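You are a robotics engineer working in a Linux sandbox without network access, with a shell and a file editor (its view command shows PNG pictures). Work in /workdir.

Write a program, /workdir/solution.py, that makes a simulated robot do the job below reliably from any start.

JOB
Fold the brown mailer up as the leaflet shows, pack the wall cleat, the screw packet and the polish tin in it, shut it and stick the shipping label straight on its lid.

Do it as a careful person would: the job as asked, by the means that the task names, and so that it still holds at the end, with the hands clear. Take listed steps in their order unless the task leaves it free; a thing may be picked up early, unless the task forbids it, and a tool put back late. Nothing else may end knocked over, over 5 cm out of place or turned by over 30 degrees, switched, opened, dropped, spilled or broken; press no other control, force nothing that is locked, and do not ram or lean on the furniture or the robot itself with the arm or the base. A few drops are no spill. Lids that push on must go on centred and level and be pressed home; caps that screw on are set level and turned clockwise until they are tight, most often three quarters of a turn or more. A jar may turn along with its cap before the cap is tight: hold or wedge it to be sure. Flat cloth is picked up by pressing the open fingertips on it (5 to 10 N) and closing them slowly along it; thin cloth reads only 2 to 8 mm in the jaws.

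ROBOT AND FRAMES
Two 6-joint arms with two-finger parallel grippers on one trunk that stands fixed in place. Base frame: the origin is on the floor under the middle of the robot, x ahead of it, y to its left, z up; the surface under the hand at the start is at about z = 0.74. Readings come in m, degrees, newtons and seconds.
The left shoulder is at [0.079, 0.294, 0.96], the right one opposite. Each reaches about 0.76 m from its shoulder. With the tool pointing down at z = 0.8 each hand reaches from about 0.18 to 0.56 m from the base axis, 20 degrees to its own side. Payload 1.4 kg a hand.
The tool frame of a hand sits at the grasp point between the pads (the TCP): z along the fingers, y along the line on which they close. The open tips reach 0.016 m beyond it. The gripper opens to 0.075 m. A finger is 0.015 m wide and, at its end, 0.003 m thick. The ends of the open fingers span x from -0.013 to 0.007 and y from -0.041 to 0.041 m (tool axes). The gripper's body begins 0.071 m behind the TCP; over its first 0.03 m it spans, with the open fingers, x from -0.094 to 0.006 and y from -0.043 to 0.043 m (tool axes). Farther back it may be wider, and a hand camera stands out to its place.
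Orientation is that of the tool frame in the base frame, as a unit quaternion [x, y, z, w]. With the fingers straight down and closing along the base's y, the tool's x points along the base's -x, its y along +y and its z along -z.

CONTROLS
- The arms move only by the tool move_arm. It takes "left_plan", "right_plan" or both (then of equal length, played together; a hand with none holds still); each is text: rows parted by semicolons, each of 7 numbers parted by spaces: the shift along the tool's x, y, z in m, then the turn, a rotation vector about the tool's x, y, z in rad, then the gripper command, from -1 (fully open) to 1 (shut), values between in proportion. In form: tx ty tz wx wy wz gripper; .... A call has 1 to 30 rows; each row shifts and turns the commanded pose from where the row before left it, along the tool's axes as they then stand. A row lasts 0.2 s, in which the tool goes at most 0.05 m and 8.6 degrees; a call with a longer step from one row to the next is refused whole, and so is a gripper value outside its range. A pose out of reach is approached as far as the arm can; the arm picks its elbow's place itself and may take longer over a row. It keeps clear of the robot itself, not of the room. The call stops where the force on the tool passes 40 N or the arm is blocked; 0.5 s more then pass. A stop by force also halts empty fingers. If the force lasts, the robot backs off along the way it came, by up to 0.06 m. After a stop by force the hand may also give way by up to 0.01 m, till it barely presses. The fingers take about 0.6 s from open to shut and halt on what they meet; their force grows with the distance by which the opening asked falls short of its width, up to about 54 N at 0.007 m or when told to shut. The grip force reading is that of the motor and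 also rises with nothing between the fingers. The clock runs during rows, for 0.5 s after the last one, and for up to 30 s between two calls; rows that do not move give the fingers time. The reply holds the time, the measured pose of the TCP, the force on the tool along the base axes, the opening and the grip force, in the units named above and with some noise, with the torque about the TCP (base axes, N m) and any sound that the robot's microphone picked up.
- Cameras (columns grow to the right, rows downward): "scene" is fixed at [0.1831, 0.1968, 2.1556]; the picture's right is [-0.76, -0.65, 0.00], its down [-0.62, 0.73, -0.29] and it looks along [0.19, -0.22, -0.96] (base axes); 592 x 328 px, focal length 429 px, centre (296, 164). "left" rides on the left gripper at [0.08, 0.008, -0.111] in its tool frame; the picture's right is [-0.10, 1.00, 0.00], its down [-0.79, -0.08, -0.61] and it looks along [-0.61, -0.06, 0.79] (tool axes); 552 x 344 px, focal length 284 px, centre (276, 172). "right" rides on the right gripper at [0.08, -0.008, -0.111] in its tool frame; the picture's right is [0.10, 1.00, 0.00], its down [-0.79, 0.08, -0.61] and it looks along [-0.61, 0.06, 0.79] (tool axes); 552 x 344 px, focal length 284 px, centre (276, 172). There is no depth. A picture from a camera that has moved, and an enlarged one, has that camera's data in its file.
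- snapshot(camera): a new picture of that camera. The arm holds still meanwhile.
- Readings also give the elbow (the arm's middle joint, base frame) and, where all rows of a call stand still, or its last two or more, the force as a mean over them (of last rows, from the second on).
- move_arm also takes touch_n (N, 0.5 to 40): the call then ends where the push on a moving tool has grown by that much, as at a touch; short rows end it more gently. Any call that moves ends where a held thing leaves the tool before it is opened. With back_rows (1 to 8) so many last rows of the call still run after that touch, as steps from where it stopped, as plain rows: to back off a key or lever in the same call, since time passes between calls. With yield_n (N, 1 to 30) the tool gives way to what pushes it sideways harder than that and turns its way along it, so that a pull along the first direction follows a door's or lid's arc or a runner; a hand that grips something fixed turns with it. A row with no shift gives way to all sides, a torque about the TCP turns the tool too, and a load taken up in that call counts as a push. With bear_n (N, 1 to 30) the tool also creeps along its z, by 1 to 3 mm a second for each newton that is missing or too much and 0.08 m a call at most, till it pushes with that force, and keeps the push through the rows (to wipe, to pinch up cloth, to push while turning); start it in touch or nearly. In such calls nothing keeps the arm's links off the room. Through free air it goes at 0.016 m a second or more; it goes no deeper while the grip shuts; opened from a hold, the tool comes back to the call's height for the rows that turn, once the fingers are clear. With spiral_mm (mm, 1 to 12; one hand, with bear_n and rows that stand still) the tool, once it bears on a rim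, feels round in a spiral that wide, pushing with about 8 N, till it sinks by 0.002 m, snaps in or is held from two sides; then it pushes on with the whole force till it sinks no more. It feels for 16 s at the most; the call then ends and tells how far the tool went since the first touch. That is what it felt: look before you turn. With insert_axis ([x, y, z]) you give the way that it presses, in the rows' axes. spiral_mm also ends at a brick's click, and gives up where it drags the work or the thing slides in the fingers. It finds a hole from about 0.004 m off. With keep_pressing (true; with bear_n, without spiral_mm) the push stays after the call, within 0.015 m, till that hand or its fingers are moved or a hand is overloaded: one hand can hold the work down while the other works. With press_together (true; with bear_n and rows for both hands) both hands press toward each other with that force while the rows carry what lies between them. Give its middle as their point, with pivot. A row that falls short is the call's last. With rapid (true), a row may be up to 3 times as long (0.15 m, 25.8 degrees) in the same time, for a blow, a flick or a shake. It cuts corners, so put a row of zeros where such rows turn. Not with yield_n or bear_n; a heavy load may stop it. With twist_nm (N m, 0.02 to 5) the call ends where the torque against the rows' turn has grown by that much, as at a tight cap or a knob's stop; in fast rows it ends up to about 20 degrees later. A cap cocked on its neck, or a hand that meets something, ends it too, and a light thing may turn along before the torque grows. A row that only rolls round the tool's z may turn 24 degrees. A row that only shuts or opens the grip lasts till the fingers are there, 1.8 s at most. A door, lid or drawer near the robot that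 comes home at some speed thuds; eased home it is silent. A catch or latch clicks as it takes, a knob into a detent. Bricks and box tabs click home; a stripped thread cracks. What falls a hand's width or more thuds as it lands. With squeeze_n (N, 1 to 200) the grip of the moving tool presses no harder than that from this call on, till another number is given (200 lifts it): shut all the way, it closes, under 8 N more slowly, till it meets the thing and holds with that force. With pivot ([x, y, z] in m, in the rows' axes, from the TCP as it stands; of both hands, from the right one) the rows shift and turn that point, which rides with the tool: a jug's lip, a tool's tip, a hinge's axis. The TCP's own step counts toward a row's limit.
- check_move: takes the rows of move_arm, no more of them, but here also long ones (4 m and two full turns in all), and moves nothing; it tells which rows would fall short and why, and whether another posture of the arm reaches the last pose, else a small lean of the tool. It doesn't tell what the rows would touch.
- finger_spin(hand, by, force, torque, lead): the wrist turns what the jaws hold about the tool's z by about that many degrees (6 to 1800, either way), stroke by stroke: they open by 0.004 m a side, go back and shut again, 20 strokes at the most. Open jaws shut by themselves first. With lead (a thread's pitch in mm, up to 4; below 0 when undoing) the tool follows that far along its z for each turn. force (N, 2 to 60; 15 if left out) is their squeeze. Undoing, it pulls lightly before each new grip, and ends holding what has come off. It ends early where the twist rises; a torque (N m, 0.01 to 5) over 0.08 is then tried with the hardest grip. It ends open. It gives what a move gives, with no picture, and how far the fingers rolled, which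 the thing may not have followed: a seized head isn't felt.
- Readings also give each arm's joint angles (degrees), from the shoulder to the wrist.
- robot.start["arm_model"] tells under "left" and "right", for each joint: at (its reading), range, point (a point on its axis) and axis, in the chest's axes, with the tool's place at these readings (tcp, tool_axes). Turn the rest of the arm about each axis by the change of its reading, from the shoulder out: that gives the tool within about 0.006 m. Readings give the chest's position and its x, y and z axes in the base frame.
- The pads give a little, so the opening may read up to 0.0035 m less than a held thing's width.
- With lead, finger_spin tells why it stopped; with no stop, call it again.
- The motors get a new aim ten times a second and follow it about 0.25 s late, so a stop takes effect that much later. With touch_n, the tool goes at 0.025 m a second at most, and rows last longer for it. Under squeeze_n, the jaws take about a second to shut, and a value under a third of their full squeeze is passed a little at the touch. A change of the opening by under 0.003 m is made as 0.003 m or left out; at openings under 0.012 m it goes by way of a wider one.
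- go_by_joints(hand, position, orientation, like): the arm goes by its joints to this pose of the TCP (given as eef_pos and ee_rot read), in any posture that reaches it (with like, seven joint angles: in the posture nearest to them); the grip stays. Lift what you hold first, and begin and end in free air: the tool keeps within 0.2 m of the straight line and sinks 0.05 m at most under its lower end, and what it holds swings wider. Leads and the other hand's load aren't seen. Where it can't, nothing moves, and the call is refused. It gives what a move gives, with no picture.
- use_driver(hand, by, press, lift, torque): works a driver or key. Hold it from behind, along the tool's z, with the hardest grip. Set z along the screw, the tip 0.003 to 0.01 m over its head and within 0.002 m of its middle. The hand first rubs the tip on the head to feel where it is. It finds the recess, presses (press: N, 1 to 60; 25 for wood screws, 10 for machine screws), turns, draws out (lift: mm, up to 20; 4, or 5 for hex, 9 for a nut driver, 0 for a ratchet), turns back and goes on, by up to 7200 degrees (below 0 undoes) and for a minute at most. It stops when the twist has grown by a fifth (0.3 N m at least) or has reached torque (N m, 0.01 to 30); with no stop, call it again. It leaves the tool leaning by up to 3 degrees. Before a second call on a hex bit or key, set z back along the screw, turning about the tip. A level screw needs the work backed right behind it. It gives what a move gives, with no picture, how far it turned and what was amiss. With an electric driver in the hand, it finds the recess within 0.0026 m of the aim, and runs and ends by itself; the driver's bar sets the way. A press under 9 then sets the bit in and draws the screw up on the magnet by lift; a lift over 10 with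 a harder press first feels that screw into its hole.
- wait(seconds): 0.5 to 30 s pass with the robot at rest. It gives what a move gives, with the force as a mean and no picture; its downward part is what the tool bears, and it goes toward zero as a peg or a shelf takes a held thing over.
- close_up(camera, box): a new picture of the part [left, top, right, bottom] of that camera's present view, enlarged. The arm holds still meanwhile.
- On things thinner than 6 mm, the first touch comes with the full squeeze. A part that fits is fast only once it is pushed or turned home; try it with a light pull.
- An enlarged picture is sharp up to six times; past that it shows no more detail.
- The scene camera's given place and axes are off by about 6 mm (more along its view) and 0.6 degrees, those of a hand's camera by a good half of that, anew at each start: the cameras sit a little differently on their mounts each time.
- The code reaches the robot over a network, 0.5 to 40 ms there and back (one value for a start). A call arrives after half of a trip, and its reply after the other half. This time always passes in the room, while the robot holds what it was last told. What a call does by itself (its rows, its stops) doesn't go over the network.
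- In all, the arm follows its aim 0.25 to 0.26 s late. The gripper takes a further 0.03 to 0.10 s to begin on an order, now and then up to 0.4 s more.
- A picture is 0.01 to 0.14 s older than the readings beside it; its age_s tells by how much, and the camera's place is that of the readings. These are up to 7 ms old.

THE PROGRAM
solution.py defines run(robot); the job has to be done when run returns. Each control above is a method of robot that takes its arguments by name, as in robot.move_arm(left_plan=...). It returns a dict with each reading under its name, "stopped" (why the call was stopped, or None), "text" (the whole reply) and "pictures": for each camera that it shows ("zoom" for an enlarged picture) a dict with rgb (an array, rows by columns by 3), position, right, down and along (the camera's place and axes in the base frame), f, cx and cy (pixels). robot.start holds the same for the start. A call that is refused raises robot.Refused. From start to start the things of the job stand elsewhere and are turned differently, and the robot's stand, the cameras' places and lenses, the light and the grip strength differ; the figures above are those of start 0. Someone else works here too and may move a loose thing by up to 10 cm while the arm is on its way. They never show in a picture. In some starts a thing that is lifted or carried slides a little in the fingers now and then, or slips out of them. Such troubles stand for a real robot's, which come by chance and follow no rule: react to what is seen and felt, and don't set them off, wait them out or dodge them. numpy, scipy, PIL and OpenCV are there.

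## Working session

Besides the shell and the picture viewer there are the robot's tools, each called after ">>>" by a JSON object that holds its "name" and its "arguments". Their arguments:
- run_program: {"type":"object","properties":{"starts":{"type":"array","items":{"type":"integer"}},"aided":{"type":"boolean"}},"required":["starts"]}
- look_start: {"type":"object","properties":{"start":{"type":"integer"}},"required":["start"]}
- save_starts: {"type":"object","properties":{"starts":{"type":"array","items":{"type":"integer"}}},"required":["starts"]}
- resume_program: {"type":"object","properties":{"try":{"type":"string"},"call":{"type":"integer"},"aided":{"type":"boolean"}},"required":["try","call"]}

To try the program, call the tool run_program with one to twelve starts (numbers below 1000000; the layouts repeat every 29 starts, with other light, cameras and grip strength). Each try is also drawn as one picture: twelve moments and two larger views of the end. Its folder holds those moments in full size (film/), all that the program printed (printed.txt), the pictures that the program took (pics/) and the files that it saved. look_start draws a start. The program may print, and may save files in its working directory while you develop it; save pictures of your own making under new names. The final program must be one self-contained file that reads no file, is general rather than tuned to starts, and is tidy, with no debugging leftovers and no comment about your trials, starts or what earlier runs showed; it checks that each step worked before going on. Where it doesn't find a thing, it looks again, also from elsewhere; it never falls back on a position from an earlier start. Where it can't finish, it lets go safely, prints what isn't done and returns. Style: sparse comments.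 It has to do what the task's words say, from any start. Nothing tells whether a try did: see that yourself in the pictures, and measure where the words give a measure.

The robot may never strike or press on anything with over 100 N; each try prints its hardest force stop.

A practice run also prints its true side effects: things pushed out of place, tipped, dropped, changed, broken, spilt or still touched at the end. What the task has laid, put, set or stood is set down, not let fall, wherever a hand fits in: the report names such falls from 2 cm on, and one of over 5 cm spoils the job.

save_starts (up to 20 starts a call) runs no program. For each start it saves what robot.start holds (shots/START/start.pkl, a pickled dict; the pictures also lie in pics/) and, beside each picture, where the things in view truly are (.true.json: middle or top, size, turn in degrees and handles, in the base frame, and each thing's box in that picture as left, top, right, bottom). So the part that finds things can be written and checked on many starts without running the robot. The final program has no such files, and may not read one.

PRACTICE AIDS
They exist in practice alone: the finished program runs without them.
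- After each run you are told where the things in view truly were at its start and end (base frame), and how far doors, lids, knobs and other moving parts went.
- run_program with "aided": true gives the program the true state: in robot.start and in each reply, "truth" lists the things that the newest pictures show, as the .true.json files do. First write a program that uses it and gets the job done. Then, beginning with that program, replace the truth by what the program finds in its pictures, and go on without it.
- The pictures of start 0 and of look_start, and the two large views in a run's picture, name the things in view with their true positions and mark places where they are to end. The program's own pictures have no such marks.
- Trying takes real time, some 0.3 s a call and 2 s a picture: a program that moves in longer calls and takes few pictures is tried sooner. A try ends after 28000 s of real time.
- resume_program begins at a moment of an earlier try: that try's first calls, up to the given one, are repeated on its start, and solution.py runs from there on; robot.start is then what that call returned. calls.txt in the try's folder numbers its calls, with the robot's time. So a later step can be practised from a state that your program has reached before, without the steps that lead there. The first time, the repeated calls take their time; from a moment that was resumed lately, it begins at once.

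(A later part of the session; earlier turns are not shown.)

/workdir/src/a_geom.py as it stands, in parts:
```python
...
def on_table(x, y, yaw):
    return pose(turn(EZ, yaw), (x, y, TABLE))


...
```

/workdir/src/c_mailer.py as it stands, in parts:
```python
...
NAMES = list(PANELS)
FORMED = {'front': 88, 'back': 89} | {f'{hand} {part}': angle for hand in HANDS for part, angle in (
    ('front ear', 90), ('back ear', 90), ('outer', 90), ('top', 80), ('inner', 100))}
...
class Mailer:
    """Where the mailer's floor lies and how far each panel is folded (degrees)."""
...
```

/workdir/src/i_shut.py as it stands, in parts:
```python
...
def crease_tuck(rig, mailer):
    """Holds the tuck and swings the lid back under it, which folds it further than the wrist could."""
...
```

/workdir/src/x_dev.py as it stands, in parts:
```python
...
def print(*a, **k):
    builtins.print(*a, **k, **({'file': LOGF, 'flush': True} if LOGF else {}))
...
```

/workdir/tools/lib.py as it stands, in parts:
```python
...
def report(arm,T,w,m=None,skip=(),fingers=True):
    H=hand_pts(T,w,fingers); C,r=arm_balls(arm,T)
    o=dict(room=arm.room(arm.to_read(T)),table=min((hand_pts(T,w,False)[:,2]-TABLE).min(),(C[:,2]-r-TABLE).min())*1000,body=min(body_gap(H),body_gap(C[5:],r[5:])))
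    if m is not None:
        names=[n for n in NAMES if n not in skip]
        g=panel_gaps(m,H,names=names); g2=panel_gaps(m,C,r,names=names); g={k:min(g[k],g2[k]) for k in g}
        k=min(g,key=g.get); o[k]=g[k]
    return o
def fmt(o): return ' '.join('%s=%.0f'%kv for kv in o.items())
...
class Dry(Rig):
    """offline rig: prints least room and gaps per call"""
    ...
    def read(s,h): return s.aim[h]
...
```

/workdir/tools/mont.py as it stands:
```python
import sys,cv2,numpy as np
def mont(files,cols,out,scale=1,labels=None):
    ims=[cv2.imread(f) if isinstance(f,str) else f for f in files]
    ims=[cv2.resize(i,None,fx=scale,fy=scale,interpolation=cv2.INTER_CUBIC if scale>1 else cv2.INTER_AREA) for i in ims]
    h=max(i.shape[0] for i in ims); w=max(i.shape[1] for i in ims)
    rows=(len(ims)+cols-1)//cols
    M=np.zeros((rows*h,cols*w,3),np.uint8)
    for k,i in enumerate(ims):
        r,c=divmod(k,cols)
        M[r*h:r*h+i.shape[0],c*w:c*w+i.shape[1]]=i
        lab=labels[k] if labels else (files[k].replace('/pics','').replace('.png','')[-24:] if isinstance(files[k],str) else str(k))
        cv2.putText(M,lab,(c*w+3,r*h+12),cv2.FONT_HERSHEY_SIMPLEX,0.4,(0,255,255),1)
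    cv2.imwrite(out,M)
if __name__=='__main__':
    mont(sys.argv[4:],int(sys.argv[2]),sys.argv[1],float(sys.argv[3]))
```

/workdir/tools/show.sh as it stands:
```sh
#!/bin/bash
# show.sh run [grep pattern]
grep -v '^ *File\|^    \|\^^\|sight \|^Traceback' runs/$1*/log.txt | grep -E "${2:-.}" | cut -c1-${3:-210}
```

View /workdir/v/a.png

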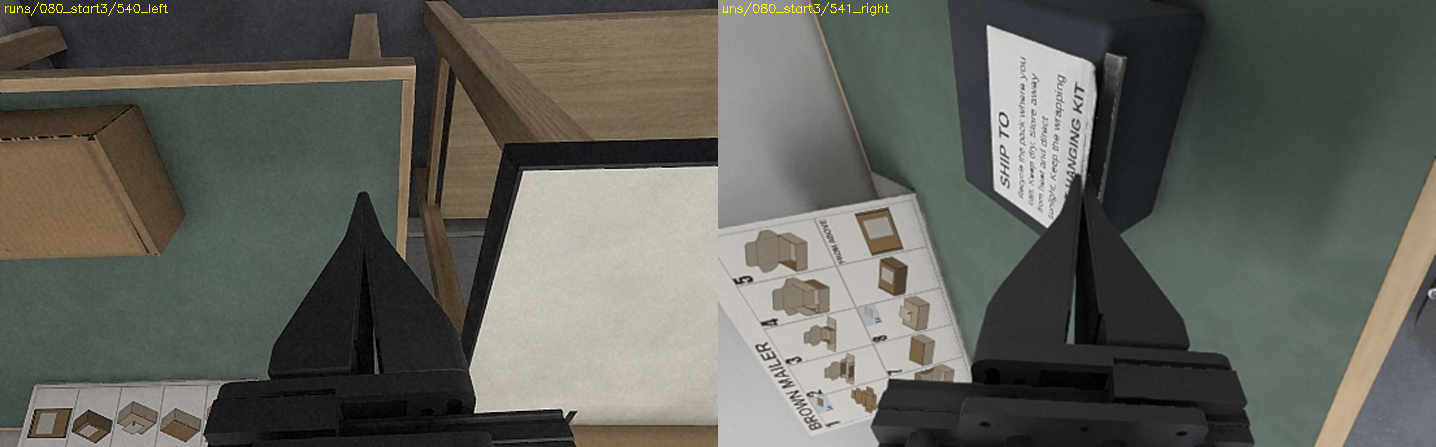

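```bash
cd /workdir && cat > /tmp/t1.py <<'E'
exec(open('/workdir/tools/lib.py').read())
def expect_layers(*a): pass
A=FORMED|{'left wing':93,'right wing':93}
for x in (0.362,0.378,0.394):
  for y in (0,0.03):
    for lid in (-6,0,6):
        m=Mailer(on_table(x,y,-90),A|{'lid':lid}); rig=Dry(m,skip=NAMES,quiet=True); crease_tuck(rig,m)
        builtins.print(x,y,lid,fmt({k:v for k,v in rig.worst.items()}))
E
sed -i 's/g=panel_gaps(m,H,names=names); g2/g=panel_gaps(m,H,names=names or ["floor"]); g2/; s/g2=panel_gaps(m,C,r,names=names);/g2=panel_gaps(m,C,r,names=names or ["floor"]);/' tools/lib.py; python3 /tmp/t1.py; tools/show.sh 080_start2 'seen|Looking|Trouble' | tail -12; tools/show.sh 080_start1 . | tail -42 | cut -c1-150
```

```text
0.362 0 -6 l:room=13 l:table=67 l:body=59 l:floor=69 arms=12 r:room=-15 r:table=93 r:body=57 r:floor=91
0.362 0 0 l:room=13 l:table=67 l:body=59 l:floor=69 arms=12 r:room=10 r:table=93 r:body=57 r:floor=91
0.362 0 6 l:room=13 l:table=67 l:body=59 l:floor=69 arms=12 r:room=10 r:table=93 r:body=57 r:floor=91
0.362 0.03 -6 l:room=13 l:table=67 l:body=59 l:floor=69 arms=12 r:room=-12 r:table=93 r:body=60 r:floor=91
0.362 0.03 0 l:room=13 l:table=67 l:body=59 l:floor=69 arms=12 r:room=10 r:table=93 r:body=60 r:floor=91
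0.362 0.03 6 l:room=13 l:table=67 l:body=59 l:floor=69 arms=12 r:room=13 r:table=93 r:body=60 r:floor=91
0.378 0 -6 l:room=13 l:table=67 l:body=69 l:floor=69 arms=12 r:room=-14 r:table=93 r:body=63 r:floor=91
0.378 0 0 l:room=13 l:table=67 l:body=69 l:floor=69 arms=12 r:room=6 r:table=93 r:body=63 r:floor=91
0.378 0 6 l:room=13 l:table=67 l:body=69 l:floor=69 arms=12 r:room=12 r:table=93 r:body=63 r:floor=91
0.378 0.03 -6 l:room=13 l:table=67 l:body=69 l:floor=69 arms=12 r:room=-12 r:table=93 r:body=63 r:floor=91
0.378 0.03 0 l:room=13 l:table=67 l:body=69 l:floor=69 arms=12 r:room=6 r:table=93 r:body=63 r:floor=91
0.378 0.03 6 l:room=13 l:table=67 l:body=69 l:floor=69 arms=12 r:room=13 r:table=93 r:body=63 r:floor=91
0.394 0 -6 l:room=13 l:table=67 l:body=71 l:floor=69 arms=12 r:room=-14 r:table=93 r:body=66 r:floor=91
0.394 0 0 l:room=13 l:table=67 l:body=71 l:floor=69 arms=12 r:room=1 r:table=93 r:body=66 r:floor=91
0.394 0 6 l:room=13 l:table=67 l:body=71 l:floor=69 arms=12 r:room=13 r:table=93 r:body=66 r:floor=91
0.394 0.03 -6 l:room=13 l:table=67 l:body=71 l:floor=69 arms=12 r:room=-11 r:table=93 r:body=66 r:floor=91
0.394 0.03 0 l:room=13 l:table=67 l:body=71 l:floor=69 arms=12 r:room=-3 r:table=93 r:body=66 r:floor=91
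0.394 0.03 6 l:room=13 l:table=67 l:body=71 l:floor=69 arms=12 r:room=13 r:table=93 r:body=66 r:floor=91
[300] seen [371.7 -39.9] -72.1 0.48 lid=0 | (373 -40 -72 0) front=89 Louter=90 Ltop=79 Rbe=90 Rinner=99 Router=90 Rtop=81
[320] seen [371.6 -40. ] -72.1 0.49 lid=0 | (373 -40 -72 0) front=89 Louter=90 Ltop=79 Rbe=90 Rinner=99 Router=90 Rtop=81
[329] seen [376.4  -0.5] -88.0 0.56 lid=0 | (378 0 -88 0) Lbe=90 Lfe=90 Linner=100 Louter=90 Ltop=79 Rinner=99 Router=90 Rtop=81
[344] seen [372.4  -2.9] -87.3 0.55 Lwing=94 lid=-0 tuck=0 | (374 -3 -87 0) Lbe=90 Lfe=90 Linner=100 Lwing=92 Louter=90 Ltop=79 Rinner=99 Router=90 Rtop=81
[359] seen [369.4  -2.5] -88.2 0.49 Rwing=90 lid=4 tuck=-12 | (371 -3 -88 0) Lbe=90 Lfe=90 Linner=100 Lwing=92 Louter=90 Ltop=79 Rinner=99 Rwing=93 Router=90 Rtop=81
Looking again, as a pose was out of reach
[374] seen [369.6  -2.5] -87.5 0.45 lid=8 tuck=-23 | (371 -3 -87 0) back=90 front=91 Lwing=92 Rbe=90 Rinner=99 Rwing=93 Router=90 Rtop=81
Looking again, as a pose was out of reach
[389] seen [368.4  -2. ] -86.9 0.46 lid=9 tuck=-28 | (370 -3 -87 0) back=90 front=91 Lwing=92 Rbe=90 Rinner=99 Rwing=93 Router=90 Rtop=81
Looking again, as a pose was out of reach
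[404] seen [367.5  -2.3] -86.3 0.49 lid=10 tuck=-29 | (369 -3 -86 0) back=90 front=91 Lwing=92 Rbe=90 Rinner=99 Rwing=93 Router=90 Rtop=81
<run_path>.Trouble: the tuck does not get folded
[116]   flat l [52.2 93.3 15.7] [-2.6  1.6 13.4] w33.1 
[118]   free l [96.1 98.8 98.1] [-0.9 -1.3 -0.9] w33.4 
[120] seen [354.5   1.1] -93.7 0.86 Lbe=92 | (357 6 -92 0) 
[124]   held l [45.3 94.8  1.5] [-2.   2.6 17.8] w0.0 
[126]   down r [141.4  92.9   3.3] [-2.2 -1.6 10.1] w60.0 
[128]   edge r [127.9  94.   15.2] [-0.3 -5.8 -3.3] w60.6 
[129]   lifted r [107.6  93.7  56.9] [ 1.4 -4.2  4.8] w35.9 
[130]   out r [139.2  94.6  11.6] [-0.2 -0.7  1.9] w60.0 
[131]   swept r [50.4 92.5 38.1] [-5.2 -1.4  2.5] w34.2 
[132]   flat r [52.4 91.1 13.7] [-3.4 -2.9 15.5] w33.6 
[134]   free r [96.  97.6 94.8] [ 0.6 -0.3 -2.3] w34.4 
[136] seen [354.4   1.8] -93.6 0.83 Rbe=92 | (356 7 -92 0) Rbe=92
[149]   94 l [99.4 23.5 28.6] [-3.5  1.2 10.9] w2.1 
[154] seen [377.1  -0.1] -88.7 0.81 back=46 | (379 5 -87 0) Lbe=89
CK 3 154 t 266.4
[157]   held l [37.2 38.8  2.3] [-0.1  1.5 21.2] w0.0 
[159]   down r [  33.8 -116.8   -0.2] [-4.9 -1.3 11.7] w59.9 
[161]   edge r [ 24.1 -83.7  21.9] [ 0.5  0.5 -3.2] w60.0 
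[162]   lifted r [ 23.5 -55.5  68. ] [-2.1 -3.   0.6] w36.1 
[163]   out r [  30.9 -113.8    9.5] [-0.8  0.5  2.3] w60.0 
[164]   swept r [ 34.7 -10.8  33.8] [-2.1 -2.9  2.3] w34.0 
[165]   set r [ 34.3 -10.3  33.9] [-1.9 -1.9  1.8] w34.0 
[166]   free r [ 27.2 -52.4  96.4] [ 1.2 -0.2 -2.5] w34.0 
[168] seen [378.2  -0.5] -88.2 0.80 front=2 | (380 5 -87 0) Lbe=89
[176] seen [377.5   2.2] -90.1 0.79 back=46 | (379 8 -89 0) Rbe=89
[179]   held l [37.  38.8  2.1] [ 0.2  0.1 21.4] w0.0 
[181]   down r [  33.4 -116.7   -0.3] [-4.5 -1.6 13. ] w59.9 
[183]   edge r [ 25.7 -87.3  20.3] [ 1.  -0.4 -2.1] w60.0 
[184]   lifted r [ 24.8 -56.4  66.1] [-1.7 -2.2  0. ] w35.9 
[185]   out r [  31.2 -112.8    8.9] [-0.6 -0.4  2.1] w60.0 
[186]   swept r [34.5 -9.7 33.5] [-2.  -4.2  2.5] w34.6 
[187]   set r [33.1 -9.1 33.3] [-1.8 -2.2  1.9] w34.6 
[188]   free r [ 27.3 -52.6  94.8] [ 0.7 -0.1 -2.3] w34.6 
[190] seen [378.8   2. ] -89.7 0.79 front=2 | (380 8 -88 0) Lbe=89
[198] seen [388.5   4.2] -90.1 0.78 back=46 | (390 10 -89 0) Rbe=90
[201]   held l [36.9 38.3  2.1] [ 1.5  0.2 20.9] w0.0 
  [203] STOPPED stopped in row 5 (right hand): the force on the tool passed its limit at 40 N (the readings are from after the stop); the commanded po
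Looking again, as stopped in row 5 (right hand): the force on the tool passed its limit at 40 N (the readings are from after the stop); the commanded 
[205] tight travel left 17.5
[211] seen [390.3   4.5] -90.1 0.77 front=2 | (391 10 -89 0) Rbe=90
<run_path>.Trouble: the front wall does not stay folded
(391 10 -89 0) Rbe=90
```

```bash
cd /workdir && wc -l src/*.py && cat src/k_job.py
```

```text
   116 src/a_geom.py
   103 src/b_arm.py
   130 src/c_mailer.py
   212 src/d_vision.py
    59 src/d_wares.py
   107 src/d_xlabel.py
   224 src/e_rig.py
   118 src/f_calib.py
   168 src/f_plan.py
   320 src/g_fold.py
   182 src/h_pack.py
    90 src/i_shut.py
   147 src/j_label.py
   168 src/k_job.py
     2 src/x1.py
     2 src/x2.py
    32 src/x_base.py
   102 src/x_dev.py
  2282 total


# ---------------------------------------------------------------- the job

def is_at(mailer, place, slack=1):
    d = gap(mailer.place, place)
    return norm(d[:2]) < 0.012 * slack and abs(np.degrees(d[5])) < 3.5 * slack


class Job:
    def __init__(self, robot):
        self.rig = Rig(robot)
        self.mailer = self.stations = None

    def see(self, angles=None, *free):
        self.mailer = observe(self.rig, self.mailer.folded(angles or {}), *free)

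    def attempt(self, move, *args):
        """Makes a move; if it goes wrong the hands come home, so that what has come of it can be seen."""
        try:
            move(self.rig, *args)
            return True
        except Trouble as trouble:
            print(f'Looking again, as {trouble}')
            free_hands(self.rig, self.mailer)
            return False
        finally:
            self.rig.anchor()

    def creased(self, name, angle, move, *args, free=()):
        """Folds a panel and looks whether it stays near an angle."""
        felt = self.attempt(move, self.mailer, *args)
        self.see({name: angle} if felt else {}, name, *free)
        return abs(self.mailer.angles[name] - angle) < 20

    def crease(self, name, *args, **free):
        if not any(self.creased(name, *args, **free) for _ in range(3)):
            raise Trouble(f'the {name} does not stay folded')

    def look_round(self):
        rig = self.rig
        views = [View(rig.robot.start['pictures']['scene'], rig.gain['scene'])]
        rig.move({hand: [(parked(hand), JAW)] for hand in HANDS}, rest=1)
        views.append(rig.look('scene'))
        rig.bench = Bench(views)
        for _ in range(3):
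            self.mailer, agrees = calibrate(rig)
            if agrees:
                break
        else:
            raise Trouble('the cameras and the arms do not agree')
        for view in views:
            view.T = rig.scene.T
        rig.bench = Bench(views)
        locate_label(rig, self.mailer)
        travel(rig, 'right', parked('right'))
        self.stations = Stations(rig.bench)

    def lay_out(self):
        rig, stations = self.rig, self.stations
        holds = [hold for middle in (0.01, 0.06) for hold in two_holds(vec(0, middle, CARD), 0.1, range(0, 360, 20))]
        for count in range(24):
            locate_items(rig, ITEMS, self.mailer)
            self.see()
            route = blank_route(rig.bench, self.mailer.place, stations.flat)
            box = Mailer(stations.packing, FORMED)
            move = Staging(rig, self.mailer, box, route, (stations.flat, stations.folding)).next_move()
            if move:
                self.attempt(rearrange, self.mailer, *move)
            elif is_at(self.mailer, stations.flat, 1.2 + count / 20):
                return
            else:
                self.attempt(shove, route, holds)
        raise Trouble('the flat mailer does not get to where it can be folded')

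    def fold_back(self):
        for hand in HANDS:
            self.crease(f'{hand} back ear', 92, crease_back_ear, hand)
        self.crease('back', 45, crease_back_wall, self.stations.folding)

    def fold_front(self):
        for shift in (0, -0.014, 0.008):  # the table's edge may be in the finger's way
            place = shifted(self.stations.folding, EX * shift)
            if not is_at(self.mailer, place, 1.5 if shift == 0 else 0.3):
                self.attempt(draw_blank, self.mailer, place)
                self.see({}, 'back')
            if self.creased('front', 85, crease_front_wall):
                break
        else:
            raise Trouble('the front wall does not stay folded')
        for hand in HANDS:
            self.crease(f'{hand} front ear', 92, crease_front_ear, hand, free=['front'])

    def fold_sides(self):
        rig = self.rig
        right = Side(rig, self.mailer, 'right')
        pinch_ear(right, 44, (30, 38))
        swing_back_wall(right, 44, 44, 88, (30, 38))
        self.see({'back': 88}, 'back')
        roll_side_wall(rig, self.mailer, 'left')
        let_go(right)
        right.go(parked('right'))
        slide(rig, self.mailer, self.stations.last_wall, 'left')
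        self.see({name: angle for name, angle in FORMED.items() if name.startswith('left')}, 'back', 'front')
        roll_side_wall(rig, self.mailer, 'right')
        let_go(Side(rig, self.mailer, 'left'))
        withdraw(rig, 'left')
        slide(rig, self.mailer, self.stations.packing, 'right')
        let_go(Side(rig, self.mailer, 'right'), 0.04, 0.085)
        rig.go('right', parked('right'))
        self.see(FORMED, 'lid')

    def pack(self):
        rig, loose = self.rig, list(ITEMS)
        for _ in range(12):
            locate_items(rig, loose, self.mailer)
            name = loose[0]
            grasp = best_grasp(rig, name, rig.bench.items[name], self.mailer, LEANS[name])
            move = None if grasp else Staging(rig, self.mailer, self.mailer).next_move()
            if grasp:
                self.attempt(carry, name, grasp, self.mailer)
            elif move:
                self.attempt(rearrange, self.mailer, *move)
            else:
                raise Trouble(f'the {name} is out of reach')
            self.see({}, 'lid')
            if is_packed(rig, self.mailer, name):
                del loose[0], rig.bench.items[name]
            if not loose:
                return
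        raise Trouble(f'the {loose[0]} does not get into the box')

    def fold_lid(self):
        rig = self.rig
        move_box(rig, self.mailer, self.stations.shutting)
        self.see({}, 'lid')
        for hand in HANDS:
            self.crease(f'{hand} wing', 93, crease_wing, hand, free=['lid', 'tuck'])
        for _ in range(3):
            if self.attempt(crease_tuck, self.mailer):
                return self.see({'lid': -12, 'tuck': 84}, 'lid')
            self.see({}, 'lid', 'tuck')
        raise Trouble('the tuck does not get folded')

    def shut(self):
        shut_lid(self.rig, self.mailer)
        self.see({'lid': 91, 'back': 91, 'tuck': 90})

    def label(self):
        rig = self.rig
        rig.bench.label = label = locate_label(rig)
        pinch, take, lay, spot, place = plan_label(rig, label, self.mailer.place)
        dbg_note('plan', pinch.roll, pinch.lean, take, lay, heading(spot), place[:2, 3] * 1000, heading(place))
        for _ in range(3):
            if not is_at(self.mailer, place):
                route = [blend(self.mailer.place, place, t) for t in np.linspace(0, 1, 9)]
                shove(rig, route, two_holds(EZ * LABEL_SPOT[2, 3], 0.07, (160, 180, 200)))
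                self.see()
        take_label(rig, label, pinch, take)
        lay_label(rig, pinch, lay, self.mailer.place @ spot)
        smooth_label(rig, self.mailer.place @ LABEL_SPOT)
        self.see()
        frame = self.mailer.place @ spot
        stuck, share = on_feeder(rig, frame)
        dbg_note('stuck', round(share, 2), gap(frame, stuck)[:3] * 1000, np.degrees(gap(frame, stuck)[3:]))


STEPS = (Job.look_round, Job.lay_out, Job.fold_back, Job.fold_front, Job.fold_sides, Job.pack, Job.fold_lid, Job.shut, Job.label)
```

```bash
cd /workdir && cat src/j_label.py
```

```text
# ---------------------------------------------------------------- labelling

LABEL_SPOT = pose(None, vec(20, 0, 69.5) * MM)
FOLD = -16.7  # where the label's free end bends (mm from its middle)


class Pinch:
    """How the right hand holds the label's near end: its roll and sideways lean, and how deep the jaws take it (mm)."""

    def __init__(self, roll, lean):
        self.roll, self.lean, self.depth = roll, lean, 15

    def at(self, frame, slope, y, z, off=0):
        """The pose with the fingers sloping down toward a label's far end, their tips off mm above a place."""
        R = frame[:3, :3] @ turn(EX, 90 - slope) @ turn(EY, self.lean) @ turn(EZ, self.roll) @ axes(-EZ, -EY)
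        place = vec(np.clip(0.8 * self.lean, -28, 28), y + off * sind(slope), z + off * cosd(slope))
        return tool(R, apply(frame, place * MM))

    def lifting(self, label, slope):
        """Poses and jaw widths with which the lower finger lifts the label's free end until the jaws hold it."""
        wide = min((self.depth * sind(slope) + 10) / max(cosd(slope), 0.3) + 2, 72)
        bias, path = 3 * cosd(slope), []
        for angle, jaw, off in [(0, wide, -12), (0, wide, 0)] + [
                (slope * t, np.interp(t, (0.4, 1), (wide, 12)), bias) for t in np.linspace(0.125, 1, 8)] + [
                (slope, jaw, 0.8 * bias) for jaw in (8, 4, 0)]:
            y, z = vec(FOLD, 0) + (50 + FOLD) * vec(-cosd(angle), sind(angle)) + self.depth * vec(cosd(slope), -sind(slope))
            path.append((self.at(label, slope, y, z, off + jaw / 2), jaw * MM))
        return path

    def bowed(self, frame, slope, share):
        """The pose that holds the label with its far end down, from flat (0) to just touching (1)."""
        low, free = vec(50 - FOLD, 0) + (50 + FOLD - self.depth) * vec(cosd(slope), sind(slope)), 100 - self.depth
        angle = np.interp(share, (0, 1), (np.degrees(np.arctan2(low[1], low[0])) + 2, hanging(slope)))
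        reach = np.interp(share, (0, 0.5, 1), (norm(low), 0.3 * norm(low) + 0.7 * free, free))
        return self.at(frame, slope, 50 - reach * cosd(angle), reach * sind(angle))

    def leaving(self, frame, slope):
        return [self.at(frame, slope, y, z) for y, z in ((-42, 13), (-56, 10), (-70, 14), (-80, 45))]


def hanging(slope):
    return slope + 6 * cosd(slope)


def thumb(rig, frame, right):
    """The roomiest pose in which the left hand holds the laid label down beside the right hand, and its room."""
    options = [tool(leaning(yaw, lean), apply(frame, vec(x, 28, 0) * MM), CORNER)
               for yaw in range(-120, 1, 20) for lean in (25, 40) for x in (0, -20, 20)]
    rooms = [min(rig.ease('left', T, None, 0), apart(rig, T, right) - 10, 30) for T in options]
    return options[int(np.argmax(rooms))], max(rooms)


def plan_label(rig, label, box):
    """Chooses the pinch, the slopes to take and to lay the label at, its frame on the lid and the box's place."""
    def room(T, jaw, spare=0):
        return min(rig.ease('right', T, None, jaw) + spare, 3 * rig.arm['right'].room(T))

    takes = []
    for roll, lean, slope in itertools.product((90, -90), (0, 20, -20, -40, -60), (35, 45, 55, 65, 75, 85)):
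        pinch = Pinch(roll, lean)
        least = min(*[room(T, jaw, 12) for T, jaw in pinch.lifting(label, slope)[::3]],
                    room(shifted(pinch.bowed(label, slope, 1), EZ * 0.05), 0))
        if least > 9:
            takes.append((abs(slope - 42) + abs(lean) / 2 + 3 * max(22 - least, 0), pinch, slope))
    places = [(0, box)] + [(25 + abs(yaw + 90) / 4 + 100 * abs(y), on_table(x, box[1, 3] + y, yaw))
                           for x in (0.38, 0.43) for y in (0, -0.05) for yaw in (-90, -70, -50, -110)]
    lays = [(cost + abs(slope - 45) + flip / 4, slope, LABEL_SPOT @ pose(turn(EZ, flip)), place)
            for cost, place in places for slope in (45, 55, 65, 75) for flip in (0, 180)]
    for (_, pinch, take), (_, lay, spot, place) in sorted(itertools.product(takes, lays), key=lambda p: p[0][0] + p[1][0]):
        frame = place @ spot
        low = pinch.bowed(frame, lay, 0)
        poses = [low, shifted(pinch.bowed(frame, lay, 1), EZ * 0.05)] + pinch.leaving(frame, lay)
        if all(room(T, 0.008) > 20 for T in poses) and thumb(rig, frame, low)[1] > 15:
            return pinch, take, lay, spot, place
    raise Trouble('the right hand cannot reach the label')


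def take_label(rig, label, pinch, slope):
    """Peels the label off its feeder."""
    path = pinch.lifting(label, slope)
    first, jaw = path[0]
    travel(rig, 'right', shifted(first, EZ * 0.04 - first[:3, 2] * 0.04), None, jaw)
    rig.go('right', shifted(first, -first[:3, 2] * 0.025), step=0.02, rest=1)
    extra = settle(rig, 'right', first, jaw, 1.5 * MM)
    dbg_label(rig, 'ready', label)
    for part in (path[1:6], path[6:10], path[10:]):
        rig.go('right', *[(shifted(T, extra), jaw) for T, jaw in part], step=0.003, rest=2)
    dbg_label(rig, 'pinched', label)
    rig.go('right', *[shifted(pinch.bowed(label, slope, share), extra) for share in (0.25, 0.5, 0.75, 1)], step=0.004, rest=1)
    rig.go('right', shifted(rig.goal('right'), EZ * 0.05), step=0.015)


def label_in_hand(rig, pinch, slope, frame):
    """The label's pose as it hangs from the right hand over a frame, or None where it is not seen."""
    hand, nominal = rig.where('right'), pinch.bowed(frame, slope, 1)
    R = frame[:3, :3] @ turn(EX, -hanging(slope))
    guess = hand @ inv(nominal) @ tool(R, apply(frame, EY * 0.05), EY * 0.05)
    for look in (lambda: rig.zoom(apply(guess, flat(rectangle(LABEL))), 0.04), lambda: rig.look('left')):
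        label, share = fit_label([look()], guess, vec(0.008, 0.012, 0.0015, 0.04, 0.02, 0.06), (14, 8, 4, 2, 1.5))
        dbg_note('in hand', round(share, 2), gap(guess, label)[:3] * 1000, np.degrees(gap(guess, label)[3:]))
        if share > 0.55:
            return label
    return None


def lay_label(rig, pinch, slope, frame):
    """Rolls the held label on to the lid from its far edge, holds it down and slides the fingers out."""
    hover = shifted(pinch.bowed(frame, slope, 1), EZ * 0.02)
    travel(rig, 'right', shifted(hover, EZ * 0.03))
    extra = settle(rig, 'right', hover, 0, MM)
    label, aim = label_in_hand(rig, pinch, slope, frame), frame
    if label is not None:
        held = inv(rig.where('right')) @ label
        pinch.depth = np.clip(50 + apply(inv(held), TIP)[1] / MM, 8, 30)
        lands = inv(frame) @ pinch.bowed(frame, slope, 1) @ held
        R = turn(EZ, -heading(lands))
        aim = frame @ tool(R, EY * 0.05, apply(lands, EY * 0.05) * (1, 1, 0))
        dbg_note('aim', pinch.depth, gap(frame, aim)[:3] * 1000, np.degrees(gap(frame, aim)[3:]))
    extra = settle(rig, 'right', shifted(pinch.bowed(aim, slope, 1), EZ * 0.012), 0, MM)
    rig.go('right', *[shifted(pinch.bowed(aim, slope, share), extra) for share in np.linspace(1, 0, 7)], step=0.004, rest=1)
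    dbg_label(rig, 'laid', frame)
    T, _ = thumb(rig, frame, rig.where('right'))
    travel(rig, 'left', shifted(T, EZ * 0.02 - T[:3, 2] * 0.04), None, 0)
    rig.go('left', shifted(T, EZ * 0.012), step=0.015)
    rig.go('left', rig.arm['left'].pushing(T, -EZ * 6), step=0.005, rest=3)
    dbg_note('thumb', apply(inv(frame), apply(rig.where('left'), TIP)) * 1000, rig.force('left'))
    rig.go('right', (rig.goal('right'), 0.008), rest=3)
    rig.go('right', *[shifted(T, extra) for T in pinch.leaving(aim, slope)], step=0.004, rest=1)
    dbg_label(rig, 'left', frame)
    rig.go('left', shifted(T, EZ * 0.03), step=0.01)
    travel(rig, 'right', parked('right'), None, JAW)


def smooth_label(rig, frame):
    """Presses the label down all over."""
    R = leaning(-50, 20)
    spots = [tool(R, apply(frame, vec(x * side, y, 0) * MM), CORNER) for y, side in ((33, 1), (0, -1), (-36, 1)) for x in (-30, 0, 30)]
    travel(rig, 'left', shifted(spots[0], EZ * 0.03), None, 0)
    for T in spots:
        above = shifted(T, EZ * 0.012)
        rig.go('left', above, rig.arm['left'].pushing(T, -EZ * 7), step=0.008, rest=2)
        dbg_note('press', apply(inv(frame), apply(rig.where('left'), TIP)) * 1000, rig.force('left'))
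        rig.go('left', above, step=0.01)
    rig.go('left', shifted(rig.goal('left'), EZ * 0.04))
    travel(rig, 'left', parked('left'), None, JAW)
```

```bash
cd /workdir && cat src/a_geom.py src/b_arm.py
```

```text
"""Folds a roll-end mailer, packs it, shuts it and labels it with two arms."""
import heapq
import itertools
import re

import cv2
import numpy as np
from scipy.ndimage import map_coordinates
from scipy.optimize import least_squares
from scipy.spatial.transform import Rotation

MM = 0.001
TABLE = 0.74
HANDS = ('left', 'right')
SIDE = {'left': 1, 'right': -1}
OTHER = {'left': 'right', 'right': 'left'}
EX, EY, EZ = np.eye(3)


class Trouble(Exception):
    """A step did not work."""


def vec(*values):
    return np.array(values, float)


def norm(v):
    return float(np.linalg.norm(v))


def unit(v):
    return np.asarray(v, float) / norm(v)


def cosd(a):
    return np.cos(np.radians(a))


def sind(a):
    return np.sin(np.radians(a))


def wrap(degrees, period=360):
    return (degrees + period / 2) % period - period / 2


def rot(rotvec):
    return cv2.Rodrigues(np.asarray(rotvec, float))[0]


def rotvec(matrix):
    return Rotation.from_matrix(matrix).as_rotvec()


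def turn(axis, degrees):
    return rot(unit(axis) * np.radians(degrees))


def pose(R=None, p=(0, 0, 0)):
    T = np.eye(4)
    T[:3, 3] = p
    if R is not None:
        T[:3, :3] = R
    return T


def inv(T):
    return pose(T[:3, :3].T, -T[:3, :3].T @ T[:3, 3])


def apply(T, points):
    return np.asarray(points, float) @ T[:3, :3].T + T[:3, 3]


def about(point, axis, degrees):
    R = turn(axis, degrees)
    return pose(R, point - R @ point)


def shifted(T, d):
    return pose(T[:3, :3], T[:3, 3] + d)


def nudge(x):
    return pose(rot(x[3:6]), x[:3])


def gap(A, B):
    """Shift and rotation vector that lead from pose A to pose B, in A's axes."""
    D = inv(A) @ B
    return np.r_[D[:3, 3], rotvec(D[:3, :3])]


def blend(A, B, t):
    R = A[:3, :3] @ rot(t * rotvec(A[:3, :3].T @ B[:3, :3]))
    return pose(R, A[:3, 3] + t * (B[:3, 3] - A[:3, 3]))


def axes(z, x):
    z = unit(z)
    x = unit(np.asarray(x, float) - z * np.dot(x, z))
    return np.c_[x, np.cross(z, x), z]


def on_table(x, y, yaw):
    return pose(turn(EZ, yaw), (x, y, TABLE))


def flat(points, z=0.0):
    return np.c_[points, np.full(len(points), z)]


def heading(T):
    return float(np.degrees(np.arctan2(T[1, 0], T[0, 0])))


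# ---------------------------------------------------------------- arms

TIP = vec(0, 0, 16) * MM
CORNER = vec(5, 0, 16) * MM  # where leaning fingertips touch
JAW = 0.075
MOVING = [0, 1, 3, 4, 5, 6]


FINGER = np.array([(x, y, z) for z in np.linspace(16, -55, 9) for y in (0, 2.5 + (16 - z) / 4)
                   for x in np.linspace(np.interp(-z, (-16, 35, 55), (-6, -58, -94)), 6, 4)]) * MM
PALM = np.array([(x, y, z) for x in np.linspace(-94, 6, 5) for y in np.linspace(-45, 45, 4) for z in (-64, -95)]
                + [(x, y, z) for x in (35, 65, 95) for y in (-21, 21) for z in (-96, -126)]) * MM


def tool(R, at, point=TIP):
    """The hand's pose with axes R that puts its given point at a place."""
    return pose(R, np.asarray(at, float) - R @ point)


class Arm:
    """Closed-form kinematics of one arm, with the offsets of its joint readings."""

    def __init__(self, hand, start):
        model = start['arm_model'][hand]
        points = np.array(model['point'])[MOVING] + start['chest position']
        self.hand, self.side = hand, SIDE[hand]
        self.limits = np.radians(np.array(model['range'])[MOVING])
        self.base = vec(points[0, 0], points[0, 1], points[1, 2])
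        self.offset = np.zeros(6)
        self.shift = np.zeros(3)
        self.mount = np.eye(4)

    SHOULDER, UPPER, FORE, WRIST = 0.02, 0.264, vec(0.245, 0.06), 0.074
    HAND = vec(0.044, 0, 0.1663)
    STIFFNESS = vec(200, 250, 200, 16, 16, 9)
    HOME = np.radians((0, 20, 88, 72, 90, 0))

    def chain(self, q):
        """Tool pose and the places of shoulder, elbow, wrist pitch and wrist yaw."""
        R1 = rot(EZ * (-self.side * q[0]))
        shoulder = self.base + R1[:, 0] * self.SHOULDER
        elbow = shoulder + R1 @ vec(np.sin(q[1]), 0, np.cos(q[1])) * self.UPPER
        R3 = R1 @ rot(EY * (q[1] + q[2] - np.pi / 2))
        pitch = elbow + R3 @ vec(self.FORE[0], 0, self.FORE[1])
        R4 = R3 @ rot(EY * q[3])
        wrist = pitch + R4[:, 0] * self.WRIST
        R = R4 @ rot(EZ * (self.side * (q[4] - np.pi / 2))) @ rot(EX * (-self.side * q[5])) @ np.c_[-EZ, EY, EX]
        return pose(R, wrist + R @ self.HAND), (shoulder, elbow, pitch, wrist), R4

    def forward(self, q):
        return self.chain(q)[0]

    def inverse(self, T):
        """Joint angles for a pose, and how far inside their ranges they are (degrees)."""
        R = T[:3, :3]
        w = T[:3, 3] - R @ self.HAND - self.base
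        yaw = np.arctan2(w[1], w[0])
        R = rot(-EZ * yaw) @ R
        pitch = np.pi / 2 + np.arctan2(-R[0, 2], -R[2, 2])
        swing = np.arcsin(np.clip(R[1, 2], -1, 1))
        rest = rot(-EZ * swing) @ rot(-EY * pitch) @ R
        roll = np.arctan2(rest[2, 1], rest[1, 1])
        x = np.hypot(w[0], w[1]) - self.SHOULDER - self.WRIST * np.cos(pitch)
        z = w[2] + self.WRIST * np.sin(pitch)
        fore, reach = norm(self.FORE), np.hypot(x, z)
        c = (reach ** 2 - self.UPPER ** 2 - fore ** 2) / (2 * self.UPPER * fore)
        bend = np.arccos(np.clip(c, -1, 1))
        q1 = np.arctan2(x, z) - np.arctan2(fore * np.sin(bend), self.UPPER + fore * np.cos(bend))
        q2 = bend + np.arctan2(self.FORE[1], self.FORE[0])
        q = vec(-self.side * yaw, q1, q2, pitch - q1 - q2 + np.pi / 2,
                np.pi / 2 + self.side * swing, -self.side * roll)
        room = np.minimum(q - self.offset - self.limits[:, 0], self.limits[:, 1] - q + self.offset).min()
        return q, float(np.degrees(min(room, 0.6 * (bend - 0.15) - max(c - 1, 0))))

    def adjust(self, offset, shift, mount):
        """Takes over a calibration; in the home posture the wrist's offsets turn the hand without shifting it."""
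        bent = self.forward(self.HOME + offset * (0, 0, 0, 1, 1, 1))
        self.offset, self.shift, self.mount = offset.copy(), shift + (self.forward(self.HOME) - bent)[:3, 3], nudge(mount)

    def to_true(self, T):
        return shifted(self.forward(self.inverse(T)[0] + self.offset), self.shift)

    def to_read(self, T):
        return self.forward(self.inverse(shifted(T, -self.shift))[0] - self.offset)

    def room(self, T):
        return self.inverse(T)[1]

    def pushing(self, T, force, point=TIP):
        """The pose to ask of the soft joints so that the hand, standing at T, pushes with a force."""
        q = self.inverse(T)[0]
        here = apply(self.forward(q), point)
        torque = [(apply(self.forward(q + d), point) - here) @ force / 1e-5 for d in np.eye(6) * 1e-5]
        return self.forward(q + torque / self.STIFFNESS)

    def spheres(self, T, jaw):
        """Centres and radii that stand for the hand, the wrist and the forearm."""
        _, (_, elbow, pitch, wrist), R = self.chain(self.inverse(T)[0])
        hand = np.vstack([(FINGER + EY * jaw / 2) * (1, s, 1) for s in (-1, 1)] + [PALM])
        links = np.vstack([np.linspace(elbow, pitch, 7), np.linspace(pitch, wrist + T[:3, 2] * 0.05, 5),
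                           wrist + R[:, 2] * 0.04, wrist + R[:, 2] * 0.075])
        return np.vstack([apply(T, hand), links]), np.r_[np.zeros(len(hand)), np.full(len(links), 0.035)]
```

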